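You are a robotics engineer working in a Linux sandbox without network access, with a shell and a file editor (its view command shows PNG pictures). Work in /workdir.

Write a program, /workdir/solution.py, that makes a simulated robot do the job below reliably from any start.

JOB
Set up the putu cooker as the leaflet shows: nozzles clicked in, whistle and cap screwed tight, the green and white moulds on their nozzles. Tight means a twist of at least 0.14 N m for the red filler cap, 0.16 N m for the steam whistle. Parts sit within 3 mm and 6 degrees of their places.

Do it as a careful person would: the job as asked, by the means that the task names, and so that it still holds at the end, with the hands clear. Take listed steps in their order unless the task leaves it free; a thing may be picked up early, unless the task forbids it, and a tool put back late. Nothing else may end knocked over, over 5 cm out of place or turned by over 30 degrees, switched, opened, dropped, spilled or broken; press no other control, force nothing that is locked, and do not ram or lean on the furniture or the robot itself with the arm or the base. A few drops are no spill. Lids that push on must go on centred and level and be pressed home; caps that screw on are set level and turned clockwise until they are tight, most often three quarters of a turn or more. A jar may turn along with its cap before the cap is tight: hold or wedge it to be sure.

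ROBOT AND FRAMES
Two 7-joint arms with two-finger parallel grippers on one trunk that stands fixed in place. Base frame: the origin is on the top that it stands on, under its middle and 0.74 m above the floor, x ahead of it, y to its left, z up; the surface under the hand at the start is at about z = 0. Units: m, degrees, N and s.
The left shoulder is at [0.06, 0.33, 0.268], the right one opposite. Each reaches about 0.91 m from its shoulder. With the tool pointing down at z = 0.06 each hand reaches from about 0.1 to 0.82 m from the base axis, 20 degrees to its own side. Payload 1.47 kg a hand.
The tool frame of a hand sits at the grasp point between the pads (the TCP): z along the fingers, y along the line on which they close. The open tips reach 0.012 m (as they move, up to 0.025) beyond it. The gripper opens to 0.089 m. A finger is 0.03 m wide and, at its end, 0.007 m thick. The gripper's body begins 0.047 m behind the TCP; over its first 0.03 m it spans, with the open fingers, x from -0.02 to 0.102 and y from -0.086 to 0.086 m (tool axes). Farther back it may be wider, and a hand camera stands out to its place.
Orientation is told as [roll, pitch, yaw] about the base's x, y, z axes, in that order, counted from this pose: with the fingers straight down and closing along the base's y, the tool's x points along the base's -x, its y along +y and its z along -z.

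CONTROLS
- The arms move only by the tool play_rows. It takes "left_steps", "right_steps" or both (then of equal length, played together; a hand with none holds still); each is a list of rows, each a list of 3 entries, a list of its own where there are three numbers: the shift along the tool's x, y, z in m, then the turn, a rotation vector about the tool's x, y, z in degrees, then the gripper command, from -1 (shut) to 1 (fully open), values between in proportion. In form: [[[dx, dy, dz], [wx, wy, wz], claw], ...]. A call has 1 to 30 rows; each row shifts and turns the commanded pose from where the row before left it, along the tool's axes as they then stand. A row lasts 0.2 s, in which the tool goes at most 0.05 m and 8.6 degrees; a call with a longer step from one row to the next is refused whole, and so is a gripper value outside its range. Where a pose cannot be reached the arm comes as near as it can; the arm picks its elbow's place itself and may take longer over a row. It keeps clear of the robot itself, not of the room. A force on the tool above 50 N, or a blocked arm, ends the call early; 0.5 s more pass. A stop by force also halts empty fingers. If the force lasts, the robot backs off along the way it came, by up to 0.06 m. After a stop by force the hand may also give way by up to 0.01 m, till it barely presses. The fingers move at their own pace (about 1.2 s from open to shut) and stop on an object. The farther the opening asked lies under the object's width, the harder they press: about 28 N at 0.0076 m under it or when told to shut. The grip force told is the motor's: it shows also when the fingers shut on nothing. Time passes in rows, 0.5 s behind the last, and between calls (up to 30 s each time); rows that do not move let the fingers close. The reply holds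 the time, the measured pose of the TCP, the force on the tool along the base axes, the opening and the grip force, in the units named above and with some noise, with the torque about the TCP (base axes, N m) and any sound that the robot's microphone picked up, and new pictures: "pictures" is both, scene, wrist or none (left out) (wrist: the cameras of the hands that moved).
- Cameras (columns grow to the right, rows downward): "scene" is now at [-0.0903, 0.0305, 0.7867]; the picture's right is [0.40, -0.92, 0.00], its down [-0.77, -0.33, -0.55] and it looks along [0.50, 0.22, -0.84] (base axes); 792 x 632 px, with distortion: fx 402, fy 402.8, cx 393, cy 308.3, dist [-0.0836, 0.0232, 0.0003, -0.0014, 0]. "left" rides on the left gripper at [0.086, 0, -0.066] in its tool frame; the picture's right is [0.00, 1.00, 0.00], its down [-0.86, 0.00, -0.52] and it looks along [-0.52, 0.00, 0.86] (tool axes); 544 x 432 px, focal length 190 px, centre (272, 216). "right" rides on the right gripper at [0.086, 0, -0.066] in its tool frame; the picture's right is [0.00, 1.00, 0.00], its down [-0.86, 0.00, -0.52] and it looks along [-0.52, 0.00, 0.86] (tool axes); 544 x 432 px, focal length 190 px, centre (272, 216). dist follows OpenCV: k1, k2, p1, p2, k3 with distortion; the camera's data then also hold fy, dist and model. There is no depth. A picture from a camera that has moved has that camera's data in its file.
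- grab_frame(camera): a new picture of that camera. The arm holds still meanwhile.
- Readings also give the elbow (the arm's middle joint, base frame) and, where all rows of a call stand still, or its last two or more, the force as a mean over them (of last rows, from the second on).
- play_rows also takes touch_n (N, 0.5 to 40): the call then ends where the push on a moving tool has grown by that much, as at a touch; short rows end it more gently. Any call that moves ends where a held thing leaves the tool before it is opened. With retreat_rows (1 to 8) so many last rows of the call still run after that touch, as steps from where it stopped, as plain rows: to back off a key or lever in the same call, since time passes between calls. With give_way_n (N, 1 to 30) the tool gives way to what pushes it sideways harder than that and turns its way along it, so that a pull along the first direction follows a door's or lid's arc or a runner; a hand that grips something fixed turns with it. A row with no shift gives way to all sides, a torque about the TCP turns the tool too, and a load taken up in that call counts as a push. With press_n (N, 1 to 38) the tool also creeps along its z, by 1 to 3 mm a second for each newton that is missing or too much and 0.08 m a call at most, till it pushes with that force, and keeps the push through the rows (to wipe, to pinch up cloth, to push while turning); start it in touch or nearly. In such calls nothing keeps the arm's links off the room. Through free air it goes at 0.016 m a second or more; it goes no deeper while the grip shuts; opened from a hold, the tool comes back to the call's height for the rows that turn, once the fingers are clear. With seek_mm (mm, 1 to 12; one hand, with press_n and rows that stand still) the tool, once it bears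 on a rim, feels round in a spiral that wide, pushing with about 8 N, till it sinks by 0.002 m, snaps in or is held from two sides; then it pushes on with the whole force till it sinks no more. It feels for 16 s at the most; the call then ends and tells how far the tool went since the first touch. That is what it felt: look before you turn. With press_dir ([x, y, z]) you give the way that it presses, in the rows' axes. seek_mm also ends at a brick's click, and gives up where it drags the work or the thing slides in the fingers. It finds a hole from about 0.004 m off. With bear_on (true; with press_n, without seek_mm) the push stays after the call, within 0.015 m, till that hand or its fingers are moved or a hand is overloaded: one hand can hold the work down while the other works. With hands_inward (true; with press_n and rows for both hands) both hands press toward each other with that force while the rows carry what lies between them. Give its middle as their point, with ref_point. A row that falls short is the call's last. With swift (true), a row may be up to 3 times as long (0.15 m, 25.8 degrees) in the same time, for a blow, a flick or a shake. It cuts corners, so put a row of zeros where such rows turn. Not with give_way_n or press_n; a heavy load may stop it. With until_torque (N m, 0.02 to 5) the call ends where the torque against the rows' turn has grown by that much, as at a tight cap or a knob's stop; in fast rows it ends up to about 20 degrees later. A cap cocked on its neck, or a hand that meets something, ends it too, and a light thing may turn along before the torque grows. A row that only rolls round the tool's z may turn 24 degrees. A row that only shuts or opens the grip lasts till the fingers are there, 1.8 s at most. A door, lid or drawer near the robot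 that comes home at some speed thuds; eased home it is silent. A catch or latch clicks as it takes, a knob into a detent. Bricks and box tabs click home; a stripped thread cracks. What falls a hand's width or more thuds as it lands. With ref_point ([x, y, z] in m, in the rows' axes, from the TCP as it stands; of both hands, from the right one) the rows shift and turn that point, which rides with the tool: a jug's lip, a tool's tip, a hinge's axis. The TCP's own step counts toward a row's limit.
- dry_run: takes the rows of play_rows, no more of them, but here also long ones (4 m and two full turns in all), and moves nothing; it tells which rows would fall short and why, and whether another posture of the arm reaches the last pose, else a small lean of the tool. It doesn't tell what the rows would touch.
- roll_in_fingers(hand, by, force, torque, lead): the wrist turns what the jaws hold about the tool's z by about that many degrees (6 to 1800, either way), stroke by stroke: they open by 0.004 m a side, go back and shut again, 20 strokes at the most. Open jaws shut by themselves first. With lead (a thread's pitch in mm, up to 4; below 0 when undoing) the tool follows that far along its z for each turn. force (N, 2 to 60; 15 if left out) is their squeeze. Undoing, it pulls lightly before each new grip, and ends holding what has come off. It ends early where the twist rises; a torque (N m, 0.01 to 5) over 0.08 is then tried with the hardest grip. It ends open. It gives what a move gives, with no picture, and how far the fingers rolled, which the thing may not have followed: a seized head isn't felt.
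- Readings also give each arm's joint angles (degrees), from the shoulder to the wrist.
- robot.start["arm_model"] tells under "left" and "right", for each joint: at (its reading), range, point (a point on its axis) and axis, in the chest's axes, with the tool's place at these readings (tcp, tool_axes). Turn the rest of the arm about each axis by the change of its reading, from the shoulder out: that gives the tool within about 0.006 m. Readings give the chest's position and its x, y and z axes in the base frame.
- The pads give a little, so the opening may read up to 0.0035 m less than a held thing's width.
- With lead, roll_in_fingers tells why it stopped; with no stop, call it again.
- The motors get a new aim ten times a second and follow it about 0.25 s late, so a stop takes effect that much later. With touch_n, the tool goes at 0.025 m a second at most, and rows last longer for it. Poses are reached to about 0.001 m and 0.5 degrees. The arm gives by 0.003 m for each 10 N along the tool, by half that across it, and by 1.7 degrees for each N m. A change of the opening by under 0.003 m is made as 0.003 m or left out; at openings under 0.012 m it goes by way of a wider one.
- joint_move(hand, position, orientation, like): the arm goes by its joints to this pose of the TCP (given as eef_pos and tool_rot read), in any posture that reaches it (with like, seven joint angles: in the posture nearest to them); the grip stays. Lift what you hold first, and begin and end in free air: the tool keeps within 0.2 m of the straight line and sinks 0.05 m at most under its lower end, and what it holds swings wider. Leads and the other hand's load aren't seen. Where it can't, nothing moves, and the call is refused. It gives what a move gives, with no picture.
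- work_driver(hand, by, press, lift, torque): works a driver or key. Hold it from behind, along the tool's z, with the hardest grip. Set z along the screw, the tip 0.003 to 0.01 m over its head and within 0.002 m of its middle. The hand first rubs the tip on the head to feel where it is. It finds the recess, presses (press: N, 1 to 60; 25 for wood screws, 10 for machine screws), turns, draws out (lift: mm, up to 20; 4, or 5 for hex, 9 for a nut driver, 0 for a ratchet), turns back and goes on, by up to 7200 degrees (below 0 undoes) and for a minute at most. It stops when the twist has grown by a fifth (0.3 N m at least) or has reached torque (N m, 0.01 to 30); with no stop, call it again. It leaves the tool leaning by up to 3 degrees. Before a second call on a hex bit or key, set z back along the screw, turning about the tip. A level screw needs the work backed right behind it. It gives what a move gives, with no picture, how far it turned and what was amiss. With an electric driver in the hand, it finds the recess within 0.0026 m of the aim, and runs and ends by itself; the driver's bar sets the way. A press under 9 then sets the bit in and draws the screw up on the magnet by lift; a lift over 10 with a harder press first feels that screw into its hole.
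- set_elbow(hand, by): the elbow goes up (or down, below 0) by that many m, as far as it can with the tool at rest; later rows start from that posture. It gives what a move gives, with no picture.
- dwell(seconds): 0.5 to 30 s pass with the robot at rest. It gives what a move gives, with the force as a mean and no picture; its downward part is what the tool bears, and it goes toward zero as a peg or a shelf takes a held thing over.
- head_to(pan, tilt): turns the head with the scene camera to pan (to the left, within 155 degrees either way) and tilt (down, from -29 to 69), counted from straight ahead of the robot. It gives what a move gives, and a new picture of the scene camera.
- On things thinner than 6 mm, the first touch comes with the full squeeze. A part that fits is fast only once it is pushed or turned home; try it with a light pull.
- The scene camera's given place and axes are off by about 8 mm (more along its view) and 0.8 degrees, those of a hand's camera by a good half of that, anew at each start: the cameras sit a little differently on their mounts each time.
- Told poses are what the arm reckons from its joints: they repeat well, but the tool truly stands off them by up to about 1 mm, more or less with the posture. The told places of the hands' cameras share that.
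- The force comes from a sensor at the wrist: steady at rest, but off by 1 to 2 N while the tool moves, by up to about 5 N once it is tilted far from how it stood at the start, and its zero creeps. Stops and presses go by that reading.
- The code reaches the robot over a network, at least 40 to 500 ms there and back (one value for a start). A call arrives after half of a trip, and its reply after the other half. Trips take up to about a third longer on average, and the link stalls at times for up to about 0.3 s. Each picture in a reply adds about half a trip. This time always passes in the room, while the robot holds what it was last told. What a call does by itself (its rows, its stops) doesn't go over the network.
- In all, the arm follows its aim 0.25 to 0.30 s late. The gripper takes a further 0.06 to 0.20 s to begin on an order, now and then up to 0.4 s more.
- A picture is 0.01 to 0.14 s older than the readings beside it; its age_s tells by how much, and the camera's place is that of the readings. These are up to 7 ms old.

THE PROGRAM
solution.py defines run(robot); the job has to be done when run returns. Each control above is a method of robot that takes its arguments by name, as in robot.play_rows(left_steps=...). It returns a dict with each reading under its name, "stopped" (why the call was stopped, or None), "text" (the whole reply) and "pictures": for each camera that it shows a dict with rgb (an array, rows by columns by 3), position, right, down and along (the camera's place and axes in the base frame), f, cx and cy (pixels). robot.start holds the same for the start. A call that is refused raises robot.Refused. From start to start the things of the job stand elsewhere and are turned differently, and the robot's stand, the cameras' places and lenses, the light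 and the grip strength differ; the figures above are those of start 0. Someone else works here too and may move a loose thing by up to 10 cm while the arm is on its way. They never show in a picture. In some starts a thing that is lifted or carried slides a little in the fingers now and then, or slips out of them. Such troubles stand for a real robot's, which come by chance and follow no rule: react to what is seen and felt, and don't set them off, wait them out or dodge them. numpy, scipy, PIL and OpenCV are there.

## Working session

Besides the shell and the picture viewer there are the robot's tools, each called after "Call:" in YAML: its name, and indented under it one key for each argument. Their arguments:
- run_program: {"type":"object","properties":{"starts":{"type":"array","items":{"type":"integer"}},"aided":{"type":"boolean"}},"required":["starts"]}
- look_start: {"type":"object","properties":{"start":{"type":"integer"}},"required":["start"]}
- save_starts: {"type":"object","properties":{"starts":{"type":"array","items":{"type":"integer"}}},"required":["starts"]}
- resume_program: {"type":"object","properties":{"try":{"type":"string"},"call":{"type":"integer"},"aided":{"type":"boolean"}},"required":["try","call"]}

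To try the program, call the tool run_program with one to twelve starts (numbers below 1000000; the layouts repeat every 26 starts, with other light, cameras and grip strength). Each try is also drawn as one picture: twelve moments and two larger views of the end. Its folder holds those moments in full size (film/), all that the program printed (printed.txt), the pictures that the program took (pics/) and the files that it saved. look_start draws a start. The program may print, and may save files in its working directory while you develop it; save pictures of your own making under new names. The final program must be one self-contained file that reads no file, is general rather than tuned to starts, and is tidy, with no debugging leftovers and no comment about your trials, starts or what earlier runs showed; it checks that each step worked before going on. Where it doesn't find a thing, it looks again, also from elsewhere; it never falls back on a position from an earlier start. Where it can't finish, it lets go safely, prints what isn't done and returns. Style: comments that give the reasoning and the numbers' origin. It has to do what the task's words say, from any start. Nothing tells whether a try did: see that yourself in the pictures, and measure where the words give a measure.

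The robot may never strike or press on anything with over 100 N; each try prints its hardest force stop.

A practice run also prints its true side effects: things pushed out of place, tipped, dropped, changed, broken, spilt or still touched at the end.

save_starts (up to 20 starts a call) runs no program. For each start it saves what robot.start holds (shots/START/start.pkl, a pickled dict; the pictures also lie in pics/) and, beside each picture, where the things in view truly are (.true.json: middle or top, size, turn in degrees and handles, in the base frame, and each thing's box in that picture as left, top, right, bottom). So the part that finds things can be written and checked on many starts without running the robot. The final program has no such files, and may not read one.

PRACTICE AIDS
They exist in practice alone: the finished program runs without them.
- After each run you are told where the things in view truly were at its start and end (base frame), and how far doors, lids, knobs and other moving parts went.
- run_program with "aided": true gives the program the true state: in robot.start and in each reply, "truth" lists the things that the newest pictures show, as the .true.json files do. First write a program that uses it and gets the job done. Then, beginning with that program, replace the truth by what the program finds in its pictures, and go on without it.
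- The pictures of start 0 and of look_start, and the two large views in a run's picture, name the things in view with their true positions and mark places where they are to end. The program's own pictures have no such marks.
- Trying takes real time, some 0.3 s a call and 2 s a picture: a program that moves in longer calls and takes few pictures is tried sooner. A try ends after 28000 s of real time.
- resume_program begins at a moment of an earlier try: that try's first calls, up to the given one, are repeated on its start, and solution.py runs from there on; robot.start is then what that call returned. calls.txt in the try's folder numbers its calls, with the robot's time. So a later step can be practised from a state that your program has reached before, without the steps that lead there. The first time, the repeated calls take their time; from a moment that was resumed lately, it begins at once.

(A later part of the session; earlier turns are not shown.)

Call:
run_program:
  starts: [55,64,67,69,70,71,72,73,74,75,76,77]
  aided: true

```text
start 55: the program ran to its end; ended at 1263 s after 604 calls; force stops 1, the hardest at 50 N; side effects: none; picture: runs/040_start55/film.png
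truly, at the start (base frame, m): putu boiler middle [0.377, 0.14, 0.052], turned -93.0 degrees; bamboo mould of green dough middle [0.378, -0.105, 0.042], turned -81.0 degrees; bamboo mould of white dough middle [0.457, -0.092, 0.042], turned -81.0 degrees; bamboo mould of white dough middle [0.469, -0.171, 0.042], turned -81.0 degrees; bamboo mould of green dough middle [0.39, -0.184, 0.042], turned -81.0 degrees; steam nozzle middle [0.189, 0.526, 0.019], turned 124.0 degrees; steam nozzle middle [0.303, 0.399, 0.027], turned -11.0 degrees; steam nozzle middle [0.41, 0.438, 0.029], turned -96.0 degrees; steam nozzle middle [0.287, 0.536, 0.029], turned -61.0 degrees; red filler cap middle [0.458, 0.312, 0.019], turned 170.0 degrees; steam whistle middle [0.487, 0.361, 0.017], turned -46.0 degrees; leaflet middle [0.648, 0.014, 0.133], turned -91.0 degrees; mould tray middle [0.424, -0.138, 0.007], turned -81.0 degrees; packed snack box middle [0.651, 0.4, 0.229], turned -90.0 degrees
truly, at the end (base frame, m): putu boiler middle [0.377, 0.139, 0.052], turned -93.0 degrees; bamboo mould of green dough middle [0.418, 0.137, 0.14], turned 145.0 degrees; bamboo mould of white dough middle [0.421, 0.209, 0.14], turned 13.0 degrees; bamboo mould of white dough middle [0.337, 0.142, 0.14], turned 54.0 degrees; bamboo mould of green dough middle [0.341, 0.214, 0.14], turned 54.0 degrees; steam nozzle middle [0.337, 0.142, 0.106], turned -134.0 degrees; steam nozzle middle [0.421, 0.209, 0.106], turned -80.0 degrees; steam nozzle middle [0.417, 0.137, 0.106], turned -143.0 degrees; steam nozzle middle [0.341, 0.214, 0.106], turned 59.0 degrees; red filler cap middle [0.332, 0.07, 0.094], turned -39.0 degrees; steam whistle middle [0.418, 0.065, 0.121], turned -55.0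 degrees; red checked towel middle [0.101, -0.532, 0.023], its own corners [[0.197, -0.478, 0.01], [0.129, -0.556, 0.001], [0.009, -0.62, 0.001], [0.134, -0.478, 0.02]], 20% lying open

start 64: the program ran to its end; ended at 1603 s after 618 calls; force stops 0; side effects: none; picture: runs/040_start64/film.png
truly, at the start (base frame, m): putu boiler middle [0.39, 0.049, 0.052], turned -90.0 degrees; bamboo mould of green dough middle [0.385, -0.178, 0.042], turned -93.0 degrees; bamboo mould of white dough middle [0.465, -0.182, 0.042], turned -93.0 degrees; bamboo mould of white dough middle [0.461, -0.262, 0.042], turned -93.0 degrees; bamboo mould of green dough middle [0.381, -0.258, 0.042], turned -93.0 degrees; steam nozzle middle [0.425, 0.366, 0.029], turned 14.0 degrees; steam nozzle middle [0.359, 0.239, 0.029], turned -8.0 degrees; steam nozzle middle [0.302, 0.32, 0.027], turned 33.0 degrees; steam nozzle middle [0.178, 0.419, 0.019], turned 49.0 degrees; red filler cap middle [0.498, 0.276, 0.017], turned 56.0 degrees; steam whistle middle [0.375, 0.304, 0.021], turned -97.0 degrees; packed snack box middle [0.651, 0.3, 0.229], turned -90.0 degrees; packed snack box middle [0.661, 0.298, 0.174], turned -92.0 degrees; nozzle board middle [0.342, 0.335, 0.012], turned -85.0 degrees; packed snack box middle [0.655, 0.496, 0.174], turned -87.0 degrees; leaflet middle [0.655, -0.106, 0.133], turned -90.0 degrees
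truly, at the end (base frame, m): putu boiler middle [0.389, 0.048, 0.052], turned -90.0 degrees; bamboo mould of green dough middle [0.43, 0.049, 0.14], turned 148.0 degrees; bamboo mould of white dough middle [0.43, 0.121, 0.14], turned -78.0 degrees; bamboo mould of white dough middle [0.349, 0.049, 0.14], turned 132.0 degrees; bamboo mould of green dough middle [0.349, 0.121, 0.14], turned 42.0 degrees; steam nozzle middle [0.349, 0.12, 0.106], turned -153.0 degrees; steam nozzle middle [0.429, 0.12, 0.106], turned 158.0 degrees; steam nozzle middle [0.429, 0.048, 0.106], turned 94.0 degrees; steam nozzle middle [0.349, 0.048, 0.106], turned -112.0 degrees; red filler cap middle [0.347, -0.024, 0.094], turned -162.0 degrees; steam whistle middle [0.434, -0.024, 0.121], turned -84.0 degrees; red checked towel middle [0.101, -0.632, 0.023], its own corners [[0.197, -0.578, 0.01], [0.129, -0.656, 0.001], [0.009, -0.72, 0.001], [0.134, -0.578, 0.02]], 20% lying open

start 67: the program ran to its end; ended at 1468 s after 582 calls; force stops 0; side effects: none; picture: runs/040_start67/film.png
truly, at the start (base frame, m): putu boiler middle [0.363, 0.132, 0.052], turned -160.0 degrees; bamboo mould of green dough middle [0.394, -0.088, 0.042], turned -92.0 degrees; bamboo mould of white dough middle [0.474, -0.091, 0.042], turned -92.0 degrees; bamboo mould of white dough middle [0.471, -0.171, 0.042], turned -92.0 degrees; bamboo mould of green dough middle [0.391, -0.168, 0.042], turned -92.0 degrees; steam nozzle middle [0.389, 0.492, 0.029], turned -135.0 degrees; steam nozzle middle [0.325, 0.304, 0.029], turned 137.0 degrees; steam nozzle middle [0.183, 0.421, 0.019], turned 11.0 degrees; steam nozzle middle [0.49, 0.308, 0.019], turned 152.0 degrees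; red filler cap middle [0.478, 0.425, 0.019], turned -50.0 degrees; steam whistle middle [0.431, 0.364, 0.021], turned 6.0 degrees; packed snack box middle [0.651, 0.4, 0.229], turned -90.0 degrees; packed snack box middle [0.661, 0.398, 0.174], turned -92.0 degrees; nozzle board middle [0.342, 0.423, 0.012], turned -92.0 degrees; leaflet middle [0.646, -0.028, 0.133], turned -92.0 degrees; mould tray middle [0.433, -0.129, 0.007], turned -92.0 degrees
truly, at the end (base frame, m): putu boiler middle [0.363, 0.132, 0.052], turned -160.0 degrees; bamboo mould of green dough middle [0.377, 0.095, 0.14], turned 73.0 degrees; bamboo mould of white dough middle [0.444, 0.119, 0.14], turned -137.0 degrees; bamboo mould of white dough middle [0.349, 0.17, 0.14], turned 58.0 degrees; bamboo mould of green dough middle [0.418, 0.195, 0.14], turned -32.0 degrees; steam nozzle middle [0.349, 0.17, 0.106], turned -30.0 degrees; steam nozzle middle [0.417, 0.194, 0.106], turned -33.0 degrees; steam nozzle middle [0.376, 0.094, 0.106], turned 47.0 degrees; red filler cap middle [0.281, 0.147, 0.094], turned -64.0 degrees; steam whistle middle [0.31, 0.065, 0.121], turned -114.0 degrees; red checked towel middle [0.101, -0.532, 0.023], its own corners [[0.197, -0.478, 0.01], [0.129, -0.556, 0.001], [0.009, -0.62, 0.001], [0.134, -0.478, 0.02]], 20% lying open

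start 69: the program ran to its end; ended at 1201 s after 558 calls; force stops 0; side effects: none; picture: runs/040_start69/film.png
truly, at the start (base frame, m): putu boiler middle [0.356, 0.081, 0.052], turned -88.0 degrees; bamboo mould of green dough middle [0.401, -0.119, 0.042], turned -94.0 degrees; bamboo mould of white dough middle [0.481, -0.124, 0.042], turned -94.0 degrees; bamboo mould of white dough middle [0.476, -0.204, 0.042], turned -94.0 degrees; bamboo mould of green dough middle [0.396, -0.199, 0.042], turned -94.0 degrees; steam nozzle middle [0.19, 0.33, 0.029], turned -95.0 degrees; steam nozzle middle [0.247, 0.299, 0.029], turned -32.0 degrees; steam nozzle middle [0.378, 0.399, 0.029], turned 114.0 degrees; steam nozzle middle [0.346, 0.277, 0.029], turned -118.0 degrees; red filler cap middle [0.256, 0.472, 0.019], turned -151.0 degrees; steam whistle middle [0.357, 0.47, 0.021], turned 179.0 degrees; leaflet middle [0.643, -0.06, 0.133], turned -90.0 degrees; mould tray middle [0.438, -0.161, 0.007], turned -94.0 degrees; packed snack box middle [0.659, 0.735, 0.229], turned -87.0 degrees; nozzle board middle [0.335, 0.373, 0.012], turned -94.0 degrees; packed snack box middle [0.659, 0.738, 0.174], turned -88.0 degrees
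truly, at the end (base frame, m): putu boiler middle [0.356, 0.081, 0.052], turned -88.0 degrees; bamboo mould of green dough middle [0.397, 0.082, 0.14], turned -124.0 degrees; bamboo mould of white dough middle [0.394, 0.154, 0.14], turned -18.0 degrees; bamboo mould of white dough middle [0.317, 0.079, 0.14], turned 41.0 degrees; bamboo mould of green dough middle [0.314, 0.151, 0.14], turned 41.0 degrees; steam nozzle middle [0.313, 0.151, 0.106], turned -139.0 degrees; steam nozzle middle [0.396, 0.082, 0.106], turned 59.0 degrees; steam nozzle middle [0.316, 0.08, 0.106], turned -68.0 degrees; steam nozzle middle [0.393, 0.154, 0.106], turned 46.0 degrees; red filler cap middle [0.317, 0.007, 0.094], turned -14.0 degrees; steam whistle middle [0.403, 0.011, 0.121], turned -68.0 degrees; red checked towel middle [0.101, -0.582, 0.023], its own corners [[0.197, -0.528, 0.01], [0.129, -0.606, 0.001], [0.009, -0.67, 0.001], [0.134, -0.528, 0.02]], 20% lying open

start 70: the program ran to its end; ended at 1314 s after 579 calls; force stops 0; side effects: none; picture: runs/040_start70/film.png
truly, at the start (base frame, m): putu boiler middle [0.372, 0.034, 0.052], turned -89.0 degrees; bamboo mould of green dough middle [0.39, -0.204, 0.042], turned -84.0 degrees; bamboo mould of white dough middle [0.47, -0.196, 0.042], turned -84.0 degrees; bamboo mould of white dough middle [0.478, -0.275, 0.042], turned -84.0 degrees; bamboo mould of green dough middle [0.399, -0.284, 0.042], turned -84.0 degrees; steam nozzle middle [0.351, 0.261, 0.029], turned 78.0 degrees; steam nozzle middle [0.209, 0.352, 0.029], turned -115.0 degrees; steam nozzle middle [0.214, 0.23, 0.029], turned -176.0 degrees; steam nozzle middle [0.429, 0.406, 0.029], turned -120.0 degrees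; red filler cap middle [0.21, 0.423, 0.019], turned 11.0 degrees; steam whistle middle [0.404, 0.2, 0.018], turned 20.0 degrees; packed snack box middle [0.651, 0.3, 0.229], turned -90.0 degrees; leaflet middle [0.643, -0.11, 0.133], turned -90.0 degrees; nozzle board middle [0.335, 0.325, 0.012], turned -90.0 degrees; packed snack box middle [0.661, 0.298, 0.174], turned -92.0 degrees; mould tray middle [0.434, -0.24, 0.007], turned -84.0 degrees
truly, at the end (base frame, m): putu boiler middle [0.372, 0.034, 0.052], turned -89.0 degrees; bamboo mould of green dough middle [0.412, 0.034, 0.14], turned 155.0 degrees; bamboo mould of white dough middle [0.411, 0.106, 0.14], turned 6.0 degrees; bamboo mould of white dough middle [0.332, 0.033, 0.14], turned 156.0 degrees; bamboo mould of green dough middle [0.331, 0.106, 0.14], turned 21.0 degrees; steam nozzle middle [0.411, 0.106, 0.106], turned 3.0 degrees; steam nozzle middle [0.331, 0.105, 0.106], turned -55.0 degrees; steam nozzle middle [0.412, 0.034, 0.106], turned -26.0 degrees; steam nozzle middle [0.332, 0.033, 0.106], turned 135.0 degrees; red filler cap middle [0.331, -0.039, 0.094], turned -152.0 degrees; steam whistle middle [0.418, -0.038, 0.121], turned 28.0 degrees; red checked towel middle [0.101, -0.632, 0.023], its own corners [[0.197, -0.578, 0.01], [0.129, -0.656, 0.001], [0.009, -0.72, 0.001], [0.134, -0.578, 0.02]], 20% lying open

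start 71: the program ran to its end; ended at 1370 s after 572 calls; force stops 1, the hardest at 51 N; side effects: none; picture: runs/040_start71/film.png
truly, at the start (base frame, m): putu boiler middle [0.33, 0.035, 0.052], turned -89.0 degrees; bamboo mould of green dough middle [0.394, -0.166, 0.042], turned -100.0 degrees; bamboo mould of white dough middle [0.472, -0.18, 0.042], turned -100.0 degrees; bamboo mould of white dough middle [0.458, -0.259, 0.042], turned -100.0 degrees; bamboo mould of green dough middle [0.38, -0.245, 0.042], turned -100.0 degrees; steam nozzle middle [0.466, 0.335, 0.029], turned -81.0 degrees; steam nozzle middle [0.183, 0.352, 0.019], turned -125.0 degrees; steam nozzle middle [0.334, 0.462, 0.019], turned -27.0 degrees; steam nozzle middle [0.459, 0.272, 0.029], turned -4.0 degrees; red filler cap middle [0.42, 0.212, 0.019], turned 156.0 degrees; steam whistle middle [0.206, 0.41, 0.021], turned 171.0 degrees; leaflet middle [0.647, -0.052, 0.133], turned -92.0 degrees; packed snack box middle [0.651, 0.3, 0.229], turned -90.0 degrees; mould tray middle [0.426, -0.213, 0.007], turned -100.0 degrees; nozzle board middle [0.335, 0.325, 0.012], turned -90.0 degrees; packed snack box middle [0.661, 0.298, 0.174], turned -92.0 degrees
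truly, at the end (base frame, m): putu boiler middle [0.33, 0.035, 0.052], turned -89.0 degrees; bamboo mould of green dough middle [0.37, 0.035, 0.14], turned 140.0 degrees; bamboo mould of white dough middle [0.369, 0.108, 0.14], turned -26.0 degrees; bamboo mould of white dough middle [0.29, 0.034, 0.14], turned 125.0 degrees; bamboo mould of green dough middle [0.288, 0.106, 0.14], turned 34.0 degrees; steam nozzle middle [0.37, 0.035, 0.106], turned -128.0 degrees; steam nozzle middle [0.289, 0.106, 0.106], turned 26.0 degrees; steam nozzle middle [0.29, 0.034, 0.106], turned 154.0 degrees; steam nozzle middle [0.369, 0.107, 0.106], turned -35.0 degrees; red filler cap middle [0.289, -0.038, 0.094], turned -38.0 degrees; steam whistle middle [0.376, -0.037, 0.121], turned -112.0 degrees; red checked towel middle [0.101, -0.632, 0.023], its own corners [[0.197, -0.578, 0.01], [0.129, -0.656, 0.001], [0.009, -0.72, 0.001], [0.134, -0.578, 0.02]], 20% lying open

start 72: the program ran to its end; ended at 1389 s after 629 calls; force stops 1, the hardest at 50 N; side effects: none; picture: runs/040_start72/film.png
truly, at the start (base frame, m): putu boiler middle [0.343, 0.035, 0.052], turned -87.0 degrees; bamboo mould of green dough middle [0.393, -0.189, 0.042], turned -86.0 degrees; bamboo mould of white dough middle [0.472, -0.183, 0.042], turned -86.0 degrees; bamboo mould of white dough middle [0.479, -0.263, 0.042], turned -86.0 degrees; bamboo mould of green dough middle [0.399, -0.269, 0.042], turned -86.0 degrees; steam nozzle middle [0.348, 0.427, 0.029], turned 69.0 degrees; steam nozzle middle [0.219, 0.259, 0.027], turned -43.0 degrees; steam nozzle middle [0.195, 0.333, 0.029], turned -157.0 degrees; steam nozzle middle [0.266, 0.397, 0.027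], turned -101.0 degrees; red filler cap middle [0.355, 0.223, 0.019], turned -108.0 degrees; steam whistle middle [0.43, 0.237, 0.021], turned -31.0 degrees; packed snack box middle [0.651, 0.3, 0.229], turned -90.0 degrees; packed snack box middle [0.661, 0.298, 0.174], turned -92.0 degrees; nozzle board middle [0.335, 0.325, 0.012], turned -90.0 degrees; leaflet middle [0.643, -0.093, 0.133], turned -91.0 degrees; mould tray middle [0.436, -0.226, 0.007], turned -86.0 degrees
truly, at the end (base frame, m): putu boiler middle [0.344, 0.034, 0.052], turned -87.0 degrees; bamboo mould of green dough middle [0.384, 0.036, 0.14], turned 154.0 degrees; bamboo mould of white dough middle [0.38, 0.108, 0.14], turned 34.0 degrees; bamboo mould of white dough middle [0.304, 0.033, 0.14], turned 144.0 degrees; bamboo mould of green dough middle [0.3, 0.105, 0.14], turned 50.0 degrees; steam nozzle middle [0.304, 0.032, 0.106], turned 173.0 degrees; steam nozzle middle [0.38, 0.108, 0.106], turned 26.0 degrees; steam nozzle middle [0.383, 0.036, 0.106], turned -25.0 degrees; steam nozzle middle [0.3, 0.104, 0.106], turned 132.0 degrees; red filler cap middle [0.305, -0.04, 0.094], turned 49.0 degrees; steam whistle middle [0.392, -0.035, 0.121], turned -127.0 degrees; red checked towel middle [0.101, -0.632, 0.023], its own corners [[0.197, -0.578, 0.01], [0.129, -0.656, 0.001], [0.009, -0.72, 0.001], [0.134, -0.578, 0.02]], 20% lying open

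start 73: the program ran to its end; ended at 1342 s after 562 calls; force stops 0; side effects: none; picture: runs/040_start73/film.png
truly, at the start (base frame, m): putu boiler middle [0.345, 0.031, 0.052], turned 13.0 degrees; bamboo mould of green dough middle [0.386, -0.145, 0.042], turned -92.0 degrees; bamboo mould of white dough middle [0.466, -0.149, 0.042], turned -92.0 degrees; bamboo mould of white dough middle [0.463, -0.228, 0.042], turned -92.0 degrees; bamboo mould of green dough middle [0.383, -0.225, 0.042], turned -92.0 degrees; steam nozzle middle [0.393, 0.22, 0.029], turned 137.0 degrees; steam nozzle middle [0.294, 0.265, 0.029], turned -29.0 degrees; steam nozzle middle [0.292, 0.2, 0.029], turned 5.0 degrees; steam nozzle middle [0.354, 0.43, 0.029], turned 47.0 degrees; red filler cap middle [0.447, 0.318, 0.019], turned -95.0 degrees; steam whistle middle [0.461, 0.184, 0.016], turned -90.0 degrees; packed snack box middle [0.651, 0.3, 0.229], turned -90.0 degrees; packed snack box middle [0.655, 0.496, 0.174], turned -87.0 degrees; packed snack box middle [0.661, 0.298, 0.174], turned -92.0 degrees; packed snack box middle [0.66, 0.354, 0.028], turned -92.0 degrees; packed snack box middle [0.659, 0.685, 0.229], turned -87.0 degrees
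truly, at the end (base frame, m): putu boiler middle [0.345, 0.031, 0.052], turned 13.0 degrees; bamboo mould of green dough middle [0.337, 0.07, 0.14], turned -107.0 degrees; bamboo mould of white dough middle [0.266, 0.054, 0.14], turned 28.0 degrees; bamboo mould of white dough middle [0.355, -0.008, 0.14], turned 148.0 degrees; bamboo mould of green dough middle [0.285, -0.024, 0.14], turned 143.0 degrees; steam nozzle middle [0.336, 0.07, 0.106], turned -162.0 degrees; steam nozzle middle [0.284, -0.025, 0.106], turned -179.0 degrees; steam nozzle middle [0.266, 0.053, 0.106], turned -85.0 degrees; steam nozzle middle [0.354, -0.008, 0.106], turned 122.0 degrees; red filler cap middle [0.425, 0.006, 0.094], turned 56.0 degrees; steam whistle middle [0.405, 0.091, 0.121], turned 97.0 degrees; red checked towel middle [0.101, -0.632, 0.023], its own corners [[0.197, -0.578, 0.01], [0.129, -0.656, 0.001], [0.009, -0.72, 0.001], [0.134, -0.578, 0.02]], 20% lying open

start 74: the program ran to its end; ended at 1194 s after 554 calls; force stops 0; side effects: none; picture: runs/040_start74/film.png
truly, at the start (base frame, m): putu boiler middle [0.373, 0.134, 0.052], turned -171.0 degrees; bamboo mould of green dough middle [0.367, -0.089, 0.042], turned -77.0 degrees; bamboo mould of white dough middle [0.445, -0.071, 0.042], turned -77.0 degrees; bamboo mould of white dough middle [0.463, -0.149, 0.042], turned -77.0 degrees; bamboo mould of green dough middle [0.385, -0.167, 0.042], turned -77.0 degrees; steam nozzle middle [0.26, 0.543, 0.029], turned 114.0 degrees; steam nozzle middle [0.407, 0.471, 0.029], turned 158.0 degrees; steam nozzle middle [0.394, 0.326, 0.029], turned 39.0 degrees; steam nozzle middle [0.326, 0.325, 0.029], turned -131.0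 degrees; red filler cap middle [0.226, 0.335, 0.019], turned -139.0 degrees; steam whistle middle [0.427, 0.553, 0.016], turned 98.0 degrees; packed snack box middle [0.651, 0.4, 0.229], turned -90.0 degrees; nozzle board middle [0.351, 0.424, 0.012], turned -95.0 degrees; packed snack box middle [0.661, 0.398, 0.174], turned -92.0 degrees; leaflet middle [0.646, 0.035, 0.133], turned -90.0 degrees; mould tray middle [0.415, -0.119, 0.007], turned -77.0 degrees
truly, at the end (base frame, m): putu boiler middle [0.369, 0.136, 0.052], turned -172.0 degrees; bamboo mould of green dough middle [0.374, 0.096, 0.141], turned 149.0 degrees; bamboo mould of white dough middle [0.445, 0.106, 0.14], turned -60.0 degrees; bamboo mould of white dough middle [0.364, 0.176, 0.14], turned 120.0 degrees; bamboo mould of green dough middle [0.435, 0.185, 0.14], turned -32.0 degrees; steam nozzle middle [0.363, 0.176, 0.106], turned 129.0 degrees; steam nozzle middle [0.435, 0.185, 0.106], turned -172.0 degrees; steam nozzle middle [0.445, 0.106, 0.106], turned 174.0 degrees; steam nozzle middle [0.374, 0.097, 0.106], turned -75.0 degrees; red filler cap middle [0.292, 0.168, 0.094], turned 149.0 degrees; steam whistle middle [0.303, 0.082, 0.121], turned -125.0 degrees; red checked towel middle [0.101, -0.532, 0.023], its own corners [[0.197, -0.478, 0.01], [0.129, -0.556, 0.001], [0.009, -0.62, 0.001], [0.134, -0.478, 0.02]], 20% lying open

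start 75: the program ran to its end; ended at 1346 s after 618 calls; force stops 0; side effects: none; picture: runs/040_start75/film.png
truly, at the start (base frame, m): putu boiler middle [0.345, 0.04, 0.052], turned -90.0 degrees; bamboo mould of green dough middle [0.392, -0.18, 0.042], turned -85.0 degrees; bamboo mould of white dough middle [0.472, -0.172, 0.042], turned -85.0 degrees; bamboo mould of white dough middle [0.479, -0.252, 0.042], turned -85.0 degrees; bamboo mould of green dough middle [0.399, -0.259, 0.042], turned -85.0 degrees; steam nozzle middle [0.218, 0.244, 0.029], turned -39.0 degrees; steam nozzle middle [0.467, 0.27, 0.029], turned -5.0 degrees; steam nozzle middle [0.39, 0.375, 0.029], turned -155.0 degrees; steam nozzle middle [0.2, 0.367, 0.029], turned 108.0 degrees; red filler cap middle [0.244, 0.433, 0.019], turned 36.0 degrees; steam whistle middle [0.408, 0.239, 0.021], turned 43.0 degrees; packed snack box middle [0.651, 0.3, 0.229], turned -90.0 degrees; packed snack box middle [0.661, 0.298, 0.174], turned -92.0 degrees; nozzle board middle [0.342, 0.348, 0.012], turned -88.0 degrees; leaflet middle [0.643, -0.11, 0.133], turned -90.0 degrees; mould tray middle [0.435, -0.216, 0.007], turned -85.0 degrees
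truly, at the end (base frame, m): putu boiler middle [0.345, 0.04, 0.052], turned -90.0 degrees; bamboo mould of green dough middle [0.385, 0.04, 0.14], turned 155.0 degrees; bamboo mould of white dough middle [0.386, 0.111, 0.14], turned 25.0 degrees; bamboo mould of white dough middle [0.306, 0.04, 0.14], turned 53.0 degrees; bamboo mould of green dough middle [0.306, 0.112, 0.14], turned 50.0 degrees; steam nozzle middle [0.385, 0.112, 0.106], turned -159.0 degrees; steam nozzle middle [0.385, 0.04, 0.106], turned -37.0 degrees; steam nozzle middle [0.305, 0.112, 0.106], turned -66.0 degrees; steam nozzle middle [0.305, 0.04, 0.106], turned -134.0 degrees; red filler cap middle [0.303, -0.032, 0.094], turned 10.0 degrees; steam whistle middle [0.39, -0.032, 0.121], turned -10.0 degrees; red checked towel middle [0.101, -0.632, 0.023], its own corners [[0.197, -0.578, 0.01], [0.129, -0.656, 0.001], [0.009, -0.72, 0.001], [0.134, -0.578, 0.02]], 20% lying open

start 76: the program ran to its end; ended at 1297 s after 565 calls; force stops 0; side effects: none; picture: runs/040_start76/film.png
truly, at the start (base frame, m): putu boiler middle [0.321, 0.154, 0.052], turned 168.0 degrees; bamboo mould of green dough middle [0.376, -0.099, 0.042], turned -82.0 degrees; bamboo mould of white dough middle [0.455, -0.088, 0.042], turned -82.0 degrees; bamboo mould of white dough middle [0.467, -0.167, 0.042], turned -82.0 degrees; bamboo mould of green dough middle [0.388, -0.178, 0.042], turned -82.0 degrees; steam nozzle middle [0.404, 0.325, 0.029], turned 38.0 degrees; steam nozzle middle [0.272, 0.537, 0.029], turned -91.0 degrees; steam nozzle middle [0.343, 0.513, 0.029], turned -84.0 degrees; steam nozzle middle [0.349, 0.421, 0.029], turned -54.0 degrees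; red filler cap middle [0.485, 0.503, 0.019], turned -146.0 degrees; steam whistle middle [0.413, 0.563, 0.016], turned 29.0 degrees; leaflet middle [0.638, -0.053, 0.133], turned -91.0 degrees; packed snack box middle [0.651, 0.4, 0.229], turned -90.0 degrees; mould tray middle [0.422, -0.133, 0.007], turned -82.0 degrees; nozzle board middle [0.346, 0.422, 0.012], turned -87.0 degrees; packed snack box middle [0.661, 0.398, 0.174], turned -92.0 degrees
truly, at the end (base frame, m): putu boiler middle [0.322, 0.154, 0.052], turned 168.0 degrees; bamboo mould of green dough middle [0.312, 0.115, 0.14], turned 129.0 degrees; bamboo mould of white dough middle [0.384, 0.099, 0.14], turned -92.0 degrees; bamboo mould of white dough middle [0.331, 0.194, 0.14], turned 42.0 degrees; bamboo mould of green dough middle [0.401, 0.178, 0.14], turned -48.0 degrees; steam nozzle middle [0.384, 0.1, 0.106], turned 97.0 degrees; steam nozzle middle [0.33, 0.193, 0.106], turned -15.0 degrees; steam nozzle middle [0.4, 0.178, 0.106], turned -118.0 degrees; steam nozzle middle [0.313, 0.115, 0.106], turned 81.0 degrees; red filler cap middle [0.26, 0.21, 0.094], turned -177.0 degrees; steam whistle middle [0.242, 0.125, 0.121], turned -160.0 degrees; red checked towel middle [0.101, -0.531, 0.023], its own corners [[0.197, -0.478, 0.01], [0.129, -0.556, 0.001], [0.009, -0.62, 0.001], [0.134, -0.478, 0.02]], 20% lying open

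start 77: the program ran to its end; ended at 1362 s after 600 calls; force stops 0; side effects: none; picture: runs/040_start77/film.png
truly, at the start (base frame, m): putu boiler middle [0.343, 0.034, 0.052], turned -89.0 degrees; bamboo mould of green dough middle [0.384, -0.193, 0.042], turned -81.0 degrees; bamboo mould of white dough middle [0.463, -0.181, 0.042], turned -81.0 degrees; bamboo mould of white dough middle [0.476, -0.26, 0.042], turned -81.0 degrees; bamboo mould of green dough middle [0.397, -0.272, 0.042], turned -81.0 degrees; steam nozzle middle [0.252, 0.458, 0.019], turned -91.0 degrees; steam nozzle middle [0.273, 0.211, 0.029], turned 165.0 degrees; steam nozzle middle [0.473, 0.376, 0.029], turned 168.0 degrees; steam nozzle middle [0.217, 0.38, 0.029], turned 138.0 degrees; red filler cap middle [0.329, 0.315, 0.019], turned -163.0 degrees; steam whistle middle [0.437, 0.252, 0.021], turned 124.0 degrees; packed snack box middle [0.651, 0.3, 0.229], turned -90.0 degrees; nozzle board middle [0.336, 0.325, 0.012], turned -90.0 degrees; leaflet middle [0.649, -0.122, 0.133], turned -88.0 degrees; packed snack box middle [0.661, 0.298, 0.174], turned -92.0 degrees; mould tray middle [0.43, -0.227, 0.007], turned -81.0 degrees
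truly, at the end (base frame, m): putu boiler middle [0.343, 0.034, 0.052], turned -90.0 degrees; bamboo mould of green dough middle [0.383, 0.035, 0.14], turned 148.0 degrees; bamboo mould of white dough middle [0.382, 0.107, 0.14], turned 30.0 degrees; bamboo mould of white dough middle [0.304, 0.034, 0.14], turned 54.0 degrees; bamboo mould of green dough middle [0.302, 0.106, 0.14], turned 54.0 degrees; steam nozzle middle [0.303, 0.034, 0.106], turned -122.0 degrees; steam nozzle middle [0.382, 0.106, 0.106], turned -46.0 degrees; steam nozzle middle [0.382, 0.034, 0.106], turned 127.0 degrees; steam nozzle middle [0.302, 0.106, 0.106], turned -74.0 degrees; red filler cap middle [0.301, -0.038, 0.094], turned -69.0 degrees; steam whistle middle [0.388, -0.038, 0.121], turned -72.0 degrees; red checked towel middle [0.101, -0.632, 0.023], its own corners [[0.197, -0.578, 0.01], [0.129, -0.656, 0.001], [0.009, -0.72, 0.001], [0.134, -0.578, 0.02]], 20% lying open
```

```bash
cd /workdir; for d in runs/040_*; do echo "== $d"; grep -E "SETBACK|STOPPED.*(force|short)|PUSHED|thud" $d/log.txt | cut -c1-210; done; for s in 55 71 72; do echo "== $s"; grep -B4 -A3 -E "STOPPED.*force" runs/040_start$s/log.txt | cut -c1-220; done
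```

```text
== runs/040_start55
[321 p56 755s]    STOPPED play_rows stopped in row 13 (left hand): the force on the tool passed its limit at 50 N (the readings are from after the stop); the commanded pose is now the measured one
== runs/040_start64
[329 p57 943s] SETBACK  w 0.0 nozzle it slipped out of the fingers @ ['pick_up', 'carry']
== runs/040_start67
== runs/040_start69
== runs/040_start70
== runs/040_start71
[373 p71 955s]    STOPPED play_rows stopped in row 13 (left hand): the force on the tool passed its limit at 51 N (the readings are from after the stop); the commanded pose is now the measured one
== runs/040_start72
[122 p27 330s] SETBACK  w 0.0 whistle the arm was stopped on its way: stopped (left hand): the held thing left the tool; the commanded pose is now the measured one @ ['deliver', 'put_down', 'travel']
[169 p39 432s] SETBACK  w 0.0 whistle it slipped out of the fingers @ ['pick_up', 'carry']
[341 p71 842s]    STOPPED play_rows stopped in row 3 (left hand): the force on the tool passed its limit at 50 N (the readings are from after the stop); the commanded pose is now the measured one
== runs/040_start73
== runs/040_start74
[480 p98 1068s] SETBACK  w 0.0 white mould it slipped out of the fingers @ ['pick_up', 'carry']
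== runs/040_start75
[148 p35 368s]    heard thud joint_move
[154 p36 378s] SETBACK  w 0.0 whistle it slipped out of the fingers @ ['deliver', 'deliver', 'set_on', 'carry']
== runs/040_start76
== runs/040_start77
[54 p17 121s] SETBACK  w 0.0 cap the arm was stopped on its way: stopped (left hand): the held thing left the tool; the commanded pose is now the measured one @ ['deliver', 'travel']
== 55
[306 p53 728s]   touch 15 True foot 0.0919 [-4.   1.3 12.4]
[314 p55 739s]  inspect nozzle 0.0927 score 0.68 err[-0.9  0.3  0.5] tilt 0.0/3 B[0.3772 0.1395] -93.13 err[ 0.2 -0.5]
[320 p56 752s]   touch 20 False foot 0.0924 [-0.2  0.9  0.6]
[321 p56 755s]    heard snap play_rows
[321 p56 755s]    STOPPED play_rows stopped in row 13 (left hand): the force on the tool passed its limit at 50 N (the readings are from after the stop); the commanded pose is now the measured one
[321 p56 755s]   touch 30 False foot 0.0881 [ 0.5  0.5 -0.1]
[328 p58 765s]  inspect nozzle 0.0867 score 0.81 err[-0.1  0.4 -0.5] tilt 0.0/0 B[0.377  0.1395] -93.04 err[-0.  -0.5]
[337 p61 779s] found nozzle [0.287  0.5361 0.0287] 0 err[-0.   0.1 -0.3] tilt 0.0/0
== 71
[365 p70 934s]  inspect nozzle 0.0933 score 0.63 err[0.1 0.1 1.1] tilt 0.0/1 B[0.3301 0.0348] -88.97 err[ 0.1 -0.2]
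[371 p71 948s]   touch 20 False foot 0.0927 [-1.2 -0.4  0.4]
[372 p71 952s]   touch 30 True foot 0.0919 [-8.9  8.8 26.8]
[373 p71 955s]    heard snap play_rows
[373 p71 955s]    STOPPED play_rows stopped in row 13 (left hand): the force on the tool passed its limit at 51 N (the readings are from after the stop); the commanded pose is now the measured one
[373 p71 955s]   touch 39 False foot 0.0881 [-2.4  3.4  3.7]
[379 p73 964s]  inspect nozzle 0.0874 score 0.71 err[0.1 0.1 0.2] tilt 0.0/0 B[0.3301 0.0348] -88.98 err[ 0.1 -0.2]
[400 p78 1000s] calibrate right True [ 0.0068  0.001  -0.0029 -0.0039 -0.     -0.0008]
== 72
[332 p70 820s]  inspect nozzle 0.0938 score 0.66 err[ 1.3 -0.7  1.6] tilt 0.0/5 B[0.3434 0.0346] -87.46 err[ 0.4 -0.4]
[339 p71 838s]   touch 20 False foot 0.0939 [ 0.3 -0.3  0.1]
[340 p71 841s]   touch 30 True foot 0.093 [-6.   4.9 24. ]
[341 p71 842s]    heard snap play_rows
[341 p71 842s]    STOPPED play_rows stopped in row 3 (left hand): the force on the tool passed its limit at 50 N (the readings are from after the stop); the commanded pose is now the measured one
[341 p71 842s]   touch 39 False foot 0.0892 [-0.5  0.4  1.3]
[347 p73 852s]  inspect nozzle 0.0873 score 0.85 err[ 0.3 -0.9  0.1] tilt 0.0/0 B[0.3434 0.0344] -87.45 err[ 0.4 -0.6]
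[355 p76 865s] found nozzle [0.267  0.3963 0.0267] 34 err[ 1.  -0.7 -0.3] tilt 34.3/35
```

```bash
cd /workdir && cat src/b_vision.py
```

```text
# ---------------------------------------------------------------- pictures

def sample(image, uv):
    return map_coordinates(image, [uv[..., 1], uv[..., 0]], order=1, mode="nearest")


def ramp(value, low, high):
    return np.clip((value - low) / (high - low), 0, 1).astype(np.float32)


def fill_hull(mask, uv):
    """Paint the convex hull of these pixel places, to a sixteenth of a pixel."""
    corners = np.round(np.clip(uv, -2000, 3000) * 16).astype(np.int32)
    cv2.fillConvexPoly(mask, cv2.convexHull(corners), 1, shift=4)


def grown(mask, pixels):
    return cv2.dilate(mask, cv2.getStructuringElement(cv2.MORPH_ELLIPSE, (2 * pixels + 1,) * 2))


def white_balanced(rgb):
    """Take out the colour cast: the top and the boiler, which fill most of a picture, are grey."""
    log = np.log(rgb[::4, ::4] + 6).reshape(-1, 3)
    chroma = (log[:, [0, 2]] - log[:, [1]])[log.mean(1) > math.log(55)]
    cast = np.array([.03, -.04])
    for radius in (.2, .12, .08, .06):
        near = chroma[np.linalg.norm(chroma - cast, axis=1) < radius]
        if len(near) > 50:
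            cast = np.median(near, axis=0)
    return rgb * np.exp([-cast[0], 0, -cast[1]]).astype(np.float32)


class View:
    """A picture as a pinhole view, with maps (0 to 1) of the colours that matter."""

    def __init__(self, picture, mount, tool, width):
        self.focal = np.array([picture["f"], picture.get("fy", picture["f"])])
        self.middle = np.array([picture["cx"], picture["cy"]])
        rgb = picture["rgb"]
        axes = np.column_stack([picture["right"], picture["down"], picture["along"]])
        self.told = Pose(np.asarray(picture["position"], float), Rotation.from_matrix(axes).as_matrix())
        self.mount(mount)
        self.tool = tool
        self.shape = rgb.shape[:2]
        self.rgb = white_balanced(cv2.GaussianBlur(rgb.astype(np.float32), (0, 0), .7))
        self.grey = self.rgb.mean(2)
        r, g, b = cv2.split(self.rgb)
        # Brass and bamboo lack blue far more than wood does. Brightness counts only up to a
        # middle grey, so that the pale highlights on brass still pass.
        yellow = (g - b - .5 * np.abs(r - g)) / (np.minimum(g, 120) + 10)
        self.brass = ramp(yellow, .16, .30) * ramp((r - g) / (g + 10), -.08, 0)
        self.bamboo = ramp(yellow, .09, .17) * ramp((r - g) / (g + 10), -.05, .03)
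        self.red = ramp((r - g - np.abs(g - b)) / (r + 10), .18, .42)
        self.green = ramp((g - r) / (g + 10), .05, .2) * ramp((g - b) / (g + 10), .15, .3)
        self.wood = ramp((r - b) / (r + 10), .17, .27) * (1 - ramp(yellow, .14, .22)) * (1 - self.red)
        self.hidden = self._gripper_mask(width)

    def mount(self, error):
        """Correct the told pose by a shift and a small turn (rad), both in the camera's axes."""
        self.camera = self.told @ Pose(error[:3], Rotation.from_rotvec(error[3:]).as_matrix())

    def _gripper_mask(self, width):
        mask = np.zeros(self.shape, np.uint8)
        palm = lattice([-.02, .022], [-.086, .086], [-.075, -.045])
        for block in finger_blocks(width) + [palm]:
            fill_hull(mask, self.project(self.tool.apply(block)))
        return grown(mask, 4)

    def colour(self, kind):
        return {"cap": self.red, "mould": self.bamboo}.get(kind, self.brass)

    def project(self, points):
        local = (points - self.camera.p) @ self.camera.R
        return local[..., :2] / np.maximum(local[..., 2:], .005) * self.focal + self.middle

    def scale(self, point):
        """Pixels to a metre at this point."""
        return self.focal[0] / max((point - self.camera.p) @ self.camera.R[:, 2], .005)

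    def inside(self, uv, margin=3):
        return ((uv >= margin) & (uv <= np.array(self.shape[::-1]) - 1 - margin)).all(-1)

    def shows(self, points, hidden=None):
        uv = self.project(points)
        return self.inside(uv) & (sample(self.hidden if hidden is None else hidden, uv) == 0)

    def silhouette(self, part, corner=np.zeros(2), shape=None, zoom=1):
        """The part's mask, in the whole picture or in a window from corner on."""
        mask = np.zeros(shape or self.shape, np.uint8)
        rings = (self.project(part.rings(32)) - corner) * zoom
        for lower, upper in zip(rings, rings[1:]):
            fill_hull(mask, np.vstack([lower, upper]))
        return mask

    def window(self, part, margin):
        """Corner and shape of the box of pixels round a part."""
        uv = np.clip(self.project(part.rings(12)).reshape(-1, 2), -150, np.array(self.shape[::-1]) + 150)
        corner = np.floor(uv.min(0) - margin).astype(int)
        return corner, tuple((np.ceil(uv.max(0) + margin).astype(int) - corner)[::-1])

    def cover(self, parts, blocks=()):
        """What is hidden, with these parts and convex blocks (by their corners) as well."""
        mask = np.zeros(self.shape, np.uint8)
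        for part in parts:
            mask |= self.silhouette(part)
        for block in blocks:
            if ((block - self.camera.p) @ self.camera.R[:, 2]).min() > .01:
                fill_hull(mask, self.project(block))
        return grown(mask, 2) | self.hidden

    def rectified(self, image, xs, ys, z):
        """The image as seen on a grid of the level z (rows along x), and where it is known."""
        points = lattice(xs, ys, [z]).reshape(len(xs), len(ys), 3)
        return sample(image, self.project(points)), self.shows(points)


def cut(image, corner, shape, outside):
    """A window of an image that may reach over its border."""
    shift = np.array([[1., 0, -corner[0]], [0, 1., -corner[1]]])
    return cv2.warpAffine(image, shift, shape[::-1], flags=cv2.INTER_NEAREST, borderValue=outside)


# ---------------------------------------------------------------- outlines

@dataclass
class Edges:
    """Points of a model, and the lines in a view on which they were seen."""
    view: View
    points: np.ndarray
    seen: np.ndarray
    normal: np.ndarray

    def misfit(self, motion=None):
        points = self.points if motion is None else motion.apply(self.points)
        return ((self.view.project(points) - self.seen) * self.normal).sum(1)


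def across(view, points, tangents):
    """Pixel places of points on a curve, and the curve's unit normals in the picture."""
    uv = view.project(points)
    along = unit(view.project(points + 1e-4 * tangents) - uv)
    return uv, along[:, ::-1] * [1, -1]


def outline(part, view):
    """Points on the part's outline, their pixel places and their outward normals."""
    eye = part.pose.inverse().apply(view.camera.p)
    step = max(.0012, 2 / view.scale(part.centre))
    points, tangents = [], []
    for radius, height in part.profile:
        ring = circle(radius, height, max(10, int(6.3 * radius / step)))
        points.append(ring)
        tangents.append(np.cross(UP, ring) / radius)
    for (r0, h0), (r1, h1) in zip(part.profile, part.profile[1:]):
        if h1 - h0 < .003:
            continue
        # A cone's two limbs lie where its tangent plane passes through the eye.
        cosine = (r0 - (r0 - r1) / (h1 - h0) * (eye[2] - h0)) / (math.hypot(*eye[:2]) + 1e-9)
        for side in (-1, 1) if abs(cosine) < 1 else ():
            a = math.atan2(eye[1], eye[0]) + side * math.acos(cosine)
            ends = np.array([[r * math.cos(a), r * math.sin(a), h] for r, h in ((r0, h0), (r1, h1))])
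            limb = np.linspace(*ends, int((h1 - h0) / step) + 3)[1:-1]
            points.append(limb)
            tangents.append(np.tile(unit(ends[1] - ends[0]), (len(limb), 1)))
    points = part.pose.apply(np.vstack(points))
    uv, normal = across(view, points, np.vstack(tangents) @ part.pose.R.T)
    corner, shape = view.window(part, 5)
    mask = view.silhouette(part, corner, (3 * shape[0], 3 * shape[1]), zoom=3)
    covered = [sample(mask, (uv + k * normal - corner) * 3).astype(int) for k in (-.8, .8, -3, 3)]
    flip = covered[1] > covered[0]
    keep = (covered[0] != covered[1]) & (np.where(flip, covered[2], covered[3]) == 0)
    return points[keep], uv[keep], np.where(flip[:, None], -normal, normal)[keep]


def search_lines(uv, normal, reach):
    """Places along each normal, a quarter pixel apart."""
    return uv[:, None] + np.arange(-reach, reach + .01, .25)[None, :, None] * normal[:, None]


def peaks(lines, strength, floor):
    """The strongest place on each line, between the samples, and whether it is a clear one."""
    rows, best = np.arange(len(lines)), strength.argmax(1)
    k = np.clip(best, 1, strength.shape[1] - 2)
    before, at, after = strength[rows, k - 1], strength[rows, k], strength[rows, k + 1]
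    shift = np.clip(.5 * (before - after) / np.minimum(before - 2 * at + after, -1e-9), -1, 1)
    return lines[rows, k] + shift[:, None] * (lines[:, 1] - lines[:, 0]), (best == k) & (at > floor)


def colour_edges(view, colour, points, uv, normal, reach, hidden):
    """Where the colour ends along each normal; the steepest change in RGB pins the place."""
    keep = view.inside(uv) & (sample(hidden, uv) == 0)
    points, uv, normal = points[keep], uv[keep], normal[keep]
    lines, n = search_lines(uv, normal, reach), normal[:, None]
    drop = sum(sample(colour, lines - k * n) - sample(colour, lines + k * n) for k in (1.5, 2.5)) / 2
    steep = np.sqrt(sum((sample(view.rgb[..., c], lines + .6 * n) - sample(view.rgb[..., c], lines - .6 * n)) ** 2
                        for c in range(3)))
    seen, clear = peaks(lines, ramp(drop, .25, .8) * steep, 2)
    clear &= sample(hidden, seen + 2 * normal) == 0
    return Edges(view, points[clear], seen[clear], normal[clear])


def level_circle(view, centre, radius, axes=np.eye(3)):
    """Points of a circle, their pixel places and their outward normals."""
    ring = circle(radius, 0, 32)
    points = centre + ring @ axes.T
    uv, normal = across(view, points, np.cross(UP, ring) / radius @ axes.T)
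    return points, uv, normal * np.sign(((uv - view.project(centre)) * normal).sum(1))[:, None]


def rim_edges(view, centre, radius, reach, hidden):
    """Where the rim of a dark, level opening shows as a step in brightness."""
    points, uv, normal = level_circle(view, centre, radius)
    keep = view.inside(uv) & (sample(hidden, uv) == 0)
    points, uv, normal = points[keep], uv[keep], normal[keep]
    lines, n = search_lines(uv, normal, reach), normal[:, None]
    rise = sample(view.grey, lines + .6 * n) - sample(view.grey, lines - .6 * n)
    seen, clear = peaks(lines, rise, 5)
    return Edges(view, points[clear], seen[clear], normal[clear])


def top_disc(part, view):
    """The rim of a nozzle's black opening or a mould's dough, if the top faces the camera.

    The normals point inwards, that is, out of the part's colour.
    """
    if part.kind not in TOP_DISC or unit(view.camera.p - part.top) @ part.axis < .45:
        return None
    if TOP_DISC[part.kind] * view.scale(part.top) < 2.5:
        return None
    points, uv, normal = level_circle(view, part.top, TOP_DISC[part.kind], part.pose.R)
    return points, uv, -normal


def part_edges(part, view, reach, hidden):
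    curves = [outline(part, view), top_disc(part, view)]
    return [colour_edges(view, view.colour(part.kind), *curve, reach, hidden) for curve in curves if curve]


def robust_fit(residuals, size, scale):
    return least_squares(residuals, np.zeros(size), loss="cauchy", f_scale=scale, x_scale=1e-3, max_nfev=12).x


def fit_part(part, views, hidden, reaches=(5, 3, 2, 2), axes=np.eye(3), slack=(.02,) * 3 + (30,) * 3):
    """Move a part till its outline lies on the edges in all views.

    slack tells how far it is expected to shift along and turn about the axes;
    0 holds it. A move of that size weighs as much as a misfit of five pixels.
    """
    first, slack = part, np.array(slack, float) * np.repeat([1, math.pi / 180], 3)
    free = np.flatnonzero(slack)
    total = np.zeros(len(free))

    def motion(x):
        full = np.zeros(6)
        full[free] = x
        R = Rotation.from_rotvec(axes @ full[3:]).as_matrix()
        return Pose(first.centre + axes @ full[:3] - R @ first.centre, R)

    for reach in reaches:
        edges = [e for view, mask in zip(views, hidden) for e in part_edges(part, view, reach, mask)]
        if sum(len(e.points) for e in edges) < 12:
            break
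        back = motion(total).inverse()

        def residuals(x):
            step = motion(total + x) @ back
            prior = np.repeat((total + x) / slack[free], 25)
            return np.concatenate([e.misfit(step) for e in edges] + [prior])

        total = total + robust_fit(residuals, len(free), reach / 3)
        part = first.moved(motion(total))
    return part


def agreement(part, view, hidden, least=.35):
    """The share of the part's outline (and top disc) on which a view shows an edge of its colour.

    Edges may lie 1.2 pixels or 0.9 mm off. None if the view shows under 12 points of it, or
    less than the share least.
    """
    tolerance = max(1.2, .0009 * view.scale(part.centre))
    shown = borne_out = total = 0
    for points, uv, normal in filter(None, (outline(part, view), top_disc(part, view))):
        keep = view.inside(uv) & (sample(hidden, uv) == 0) & (sample(hidden, uv + 3 * normal) == 0)
        edges = colour_edges(view, view.colour(part.kind), points[keep], uv[keep], normal[keep],
                             tolerance + 1, hidden)
        borne_out += ramp(np.abs(edges.misfit()), tolerance + .5, tolerance - .5).sum()
        shown, total = shown + keep.sum(), total + len(uv)
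    return float(borne_out / shown) if shown >= max(12, least * total) else None


def support(part, views, hidden):
    """The agreement over the views that show the part, with weight on the worst, and their number."""
    scores = [s for s in (agreement(part, v, h) for v, h in zip(views, hidden)) if s is not None]
    return ((np.mean(scores) + min(scores)) / 2 if scores else 0.), len(scores)


def fit_held(part, view, hidden, height_known):
    """Where a part sits between level jaws, if it may have slid down between them.

    The grasp tells its place to within 1 mm, and the few edges between the fingers can mislead.
    So a larger move counts only if the view bears it out far better.
    """
    def fitted(drop):
        fit = fit_part(part.at_height(part.foot[2] - drop), [view], [hidden], (4, 2, 2), level_axes(view.tool),
                       (.0015, .001, 0 if height_known else .003, 0, 2, 0))
        moved = max(math.dist(fit.foot, part.foot), math.dist(fit.top, part.top))
        return (agreement(fit, view, hidden, .15) or 0) - 15 * moved, moved, fit

    best = fitted(0)
    if best[0] < .6 and not height_known:
        best = max(best, *map(fitted, (.003, .006, .009)), key=lambda entry: entry[0])
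    score, moved, fit = best
    return fit if moved < .001 or score > max(.5, (agreement(part, view, hidden, 0) or 0) + .3) else part


# The tilts in which each part rests on a flat surface or against an edge.
REST_TILTS = {"cap": (0, 28, 60, 90), "whistle": (0, 75, 97, 115), "nozzle": (0, 35, 65, 95, 123),
              "mould": (0, 90)}


def match_part(kind, views, hidden, near, reach, levels):
    """The best match for a part with its middle within reach of near, at one of these heights.

    For each axis the outline is slid over every view at once; the best few are then fitted.
    Returns the part and its support.
    """
    steps = np.arange(-reach, reach + 1e-6, .002)
    centres = lattice(near[0] + steps, near[1] + steps, levels)
    middle = centres.mean(0)
    maps = []
    for view, mask in zip(views, hidden):
        shifts = view.project(centres) - view.project(middle)
        evidence = (2 * view.colour(kind) - 1) * (mask == 0)
        maps.append((view, evidence.astype(np.float32), shifts, int(min(np.abs(shifts).max(), 120)) + 2))
    ranked = []
    for tilt in REST_TILTS[kind]:
        for azimuth in np.linspace(0, 360, max(1, round(18 * math.sin(math.radians(tilt)))), endpoint=False):
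            guess = Part(kind, middle, UP).centred(middle, direction(tilt, azimuth))
            total = np.zeros(len(centres))
            for view, evidence, shifts, pad in maps:
                corner, shape = view.window(guess, 4)
                mask = view.silhouette(guess, corner, shape)
                field = cut(evidence, corner - pad, (shape[0] + 2 * pad, shape[1] + 2 * pad), 0)
                scores = cv2.matchTemplate(field, mask.astype(np.float32), cv2.TM_CCORR)
                total += sample(scores, shifts + pad) / view.scale(middle) ** 2
            ranked.append((total.max(), guess.centred(centres[total.argmax()], guess.axis)))
    ranked.sort(key=lambda entry: -entry[0])
    tried = []
    for _, guess in ranked:
        if len(tried) < 3 and all(angle_between(guess.axis, other.axis) > 30 for other in tried):
            tried.append(guess)
    fits = [fit_part(guess, views, hidden) for guess in tried]
    return max(((part, support(part, views, hidden)[0]) for part in fits), key=lambda entry: entry[1])
```

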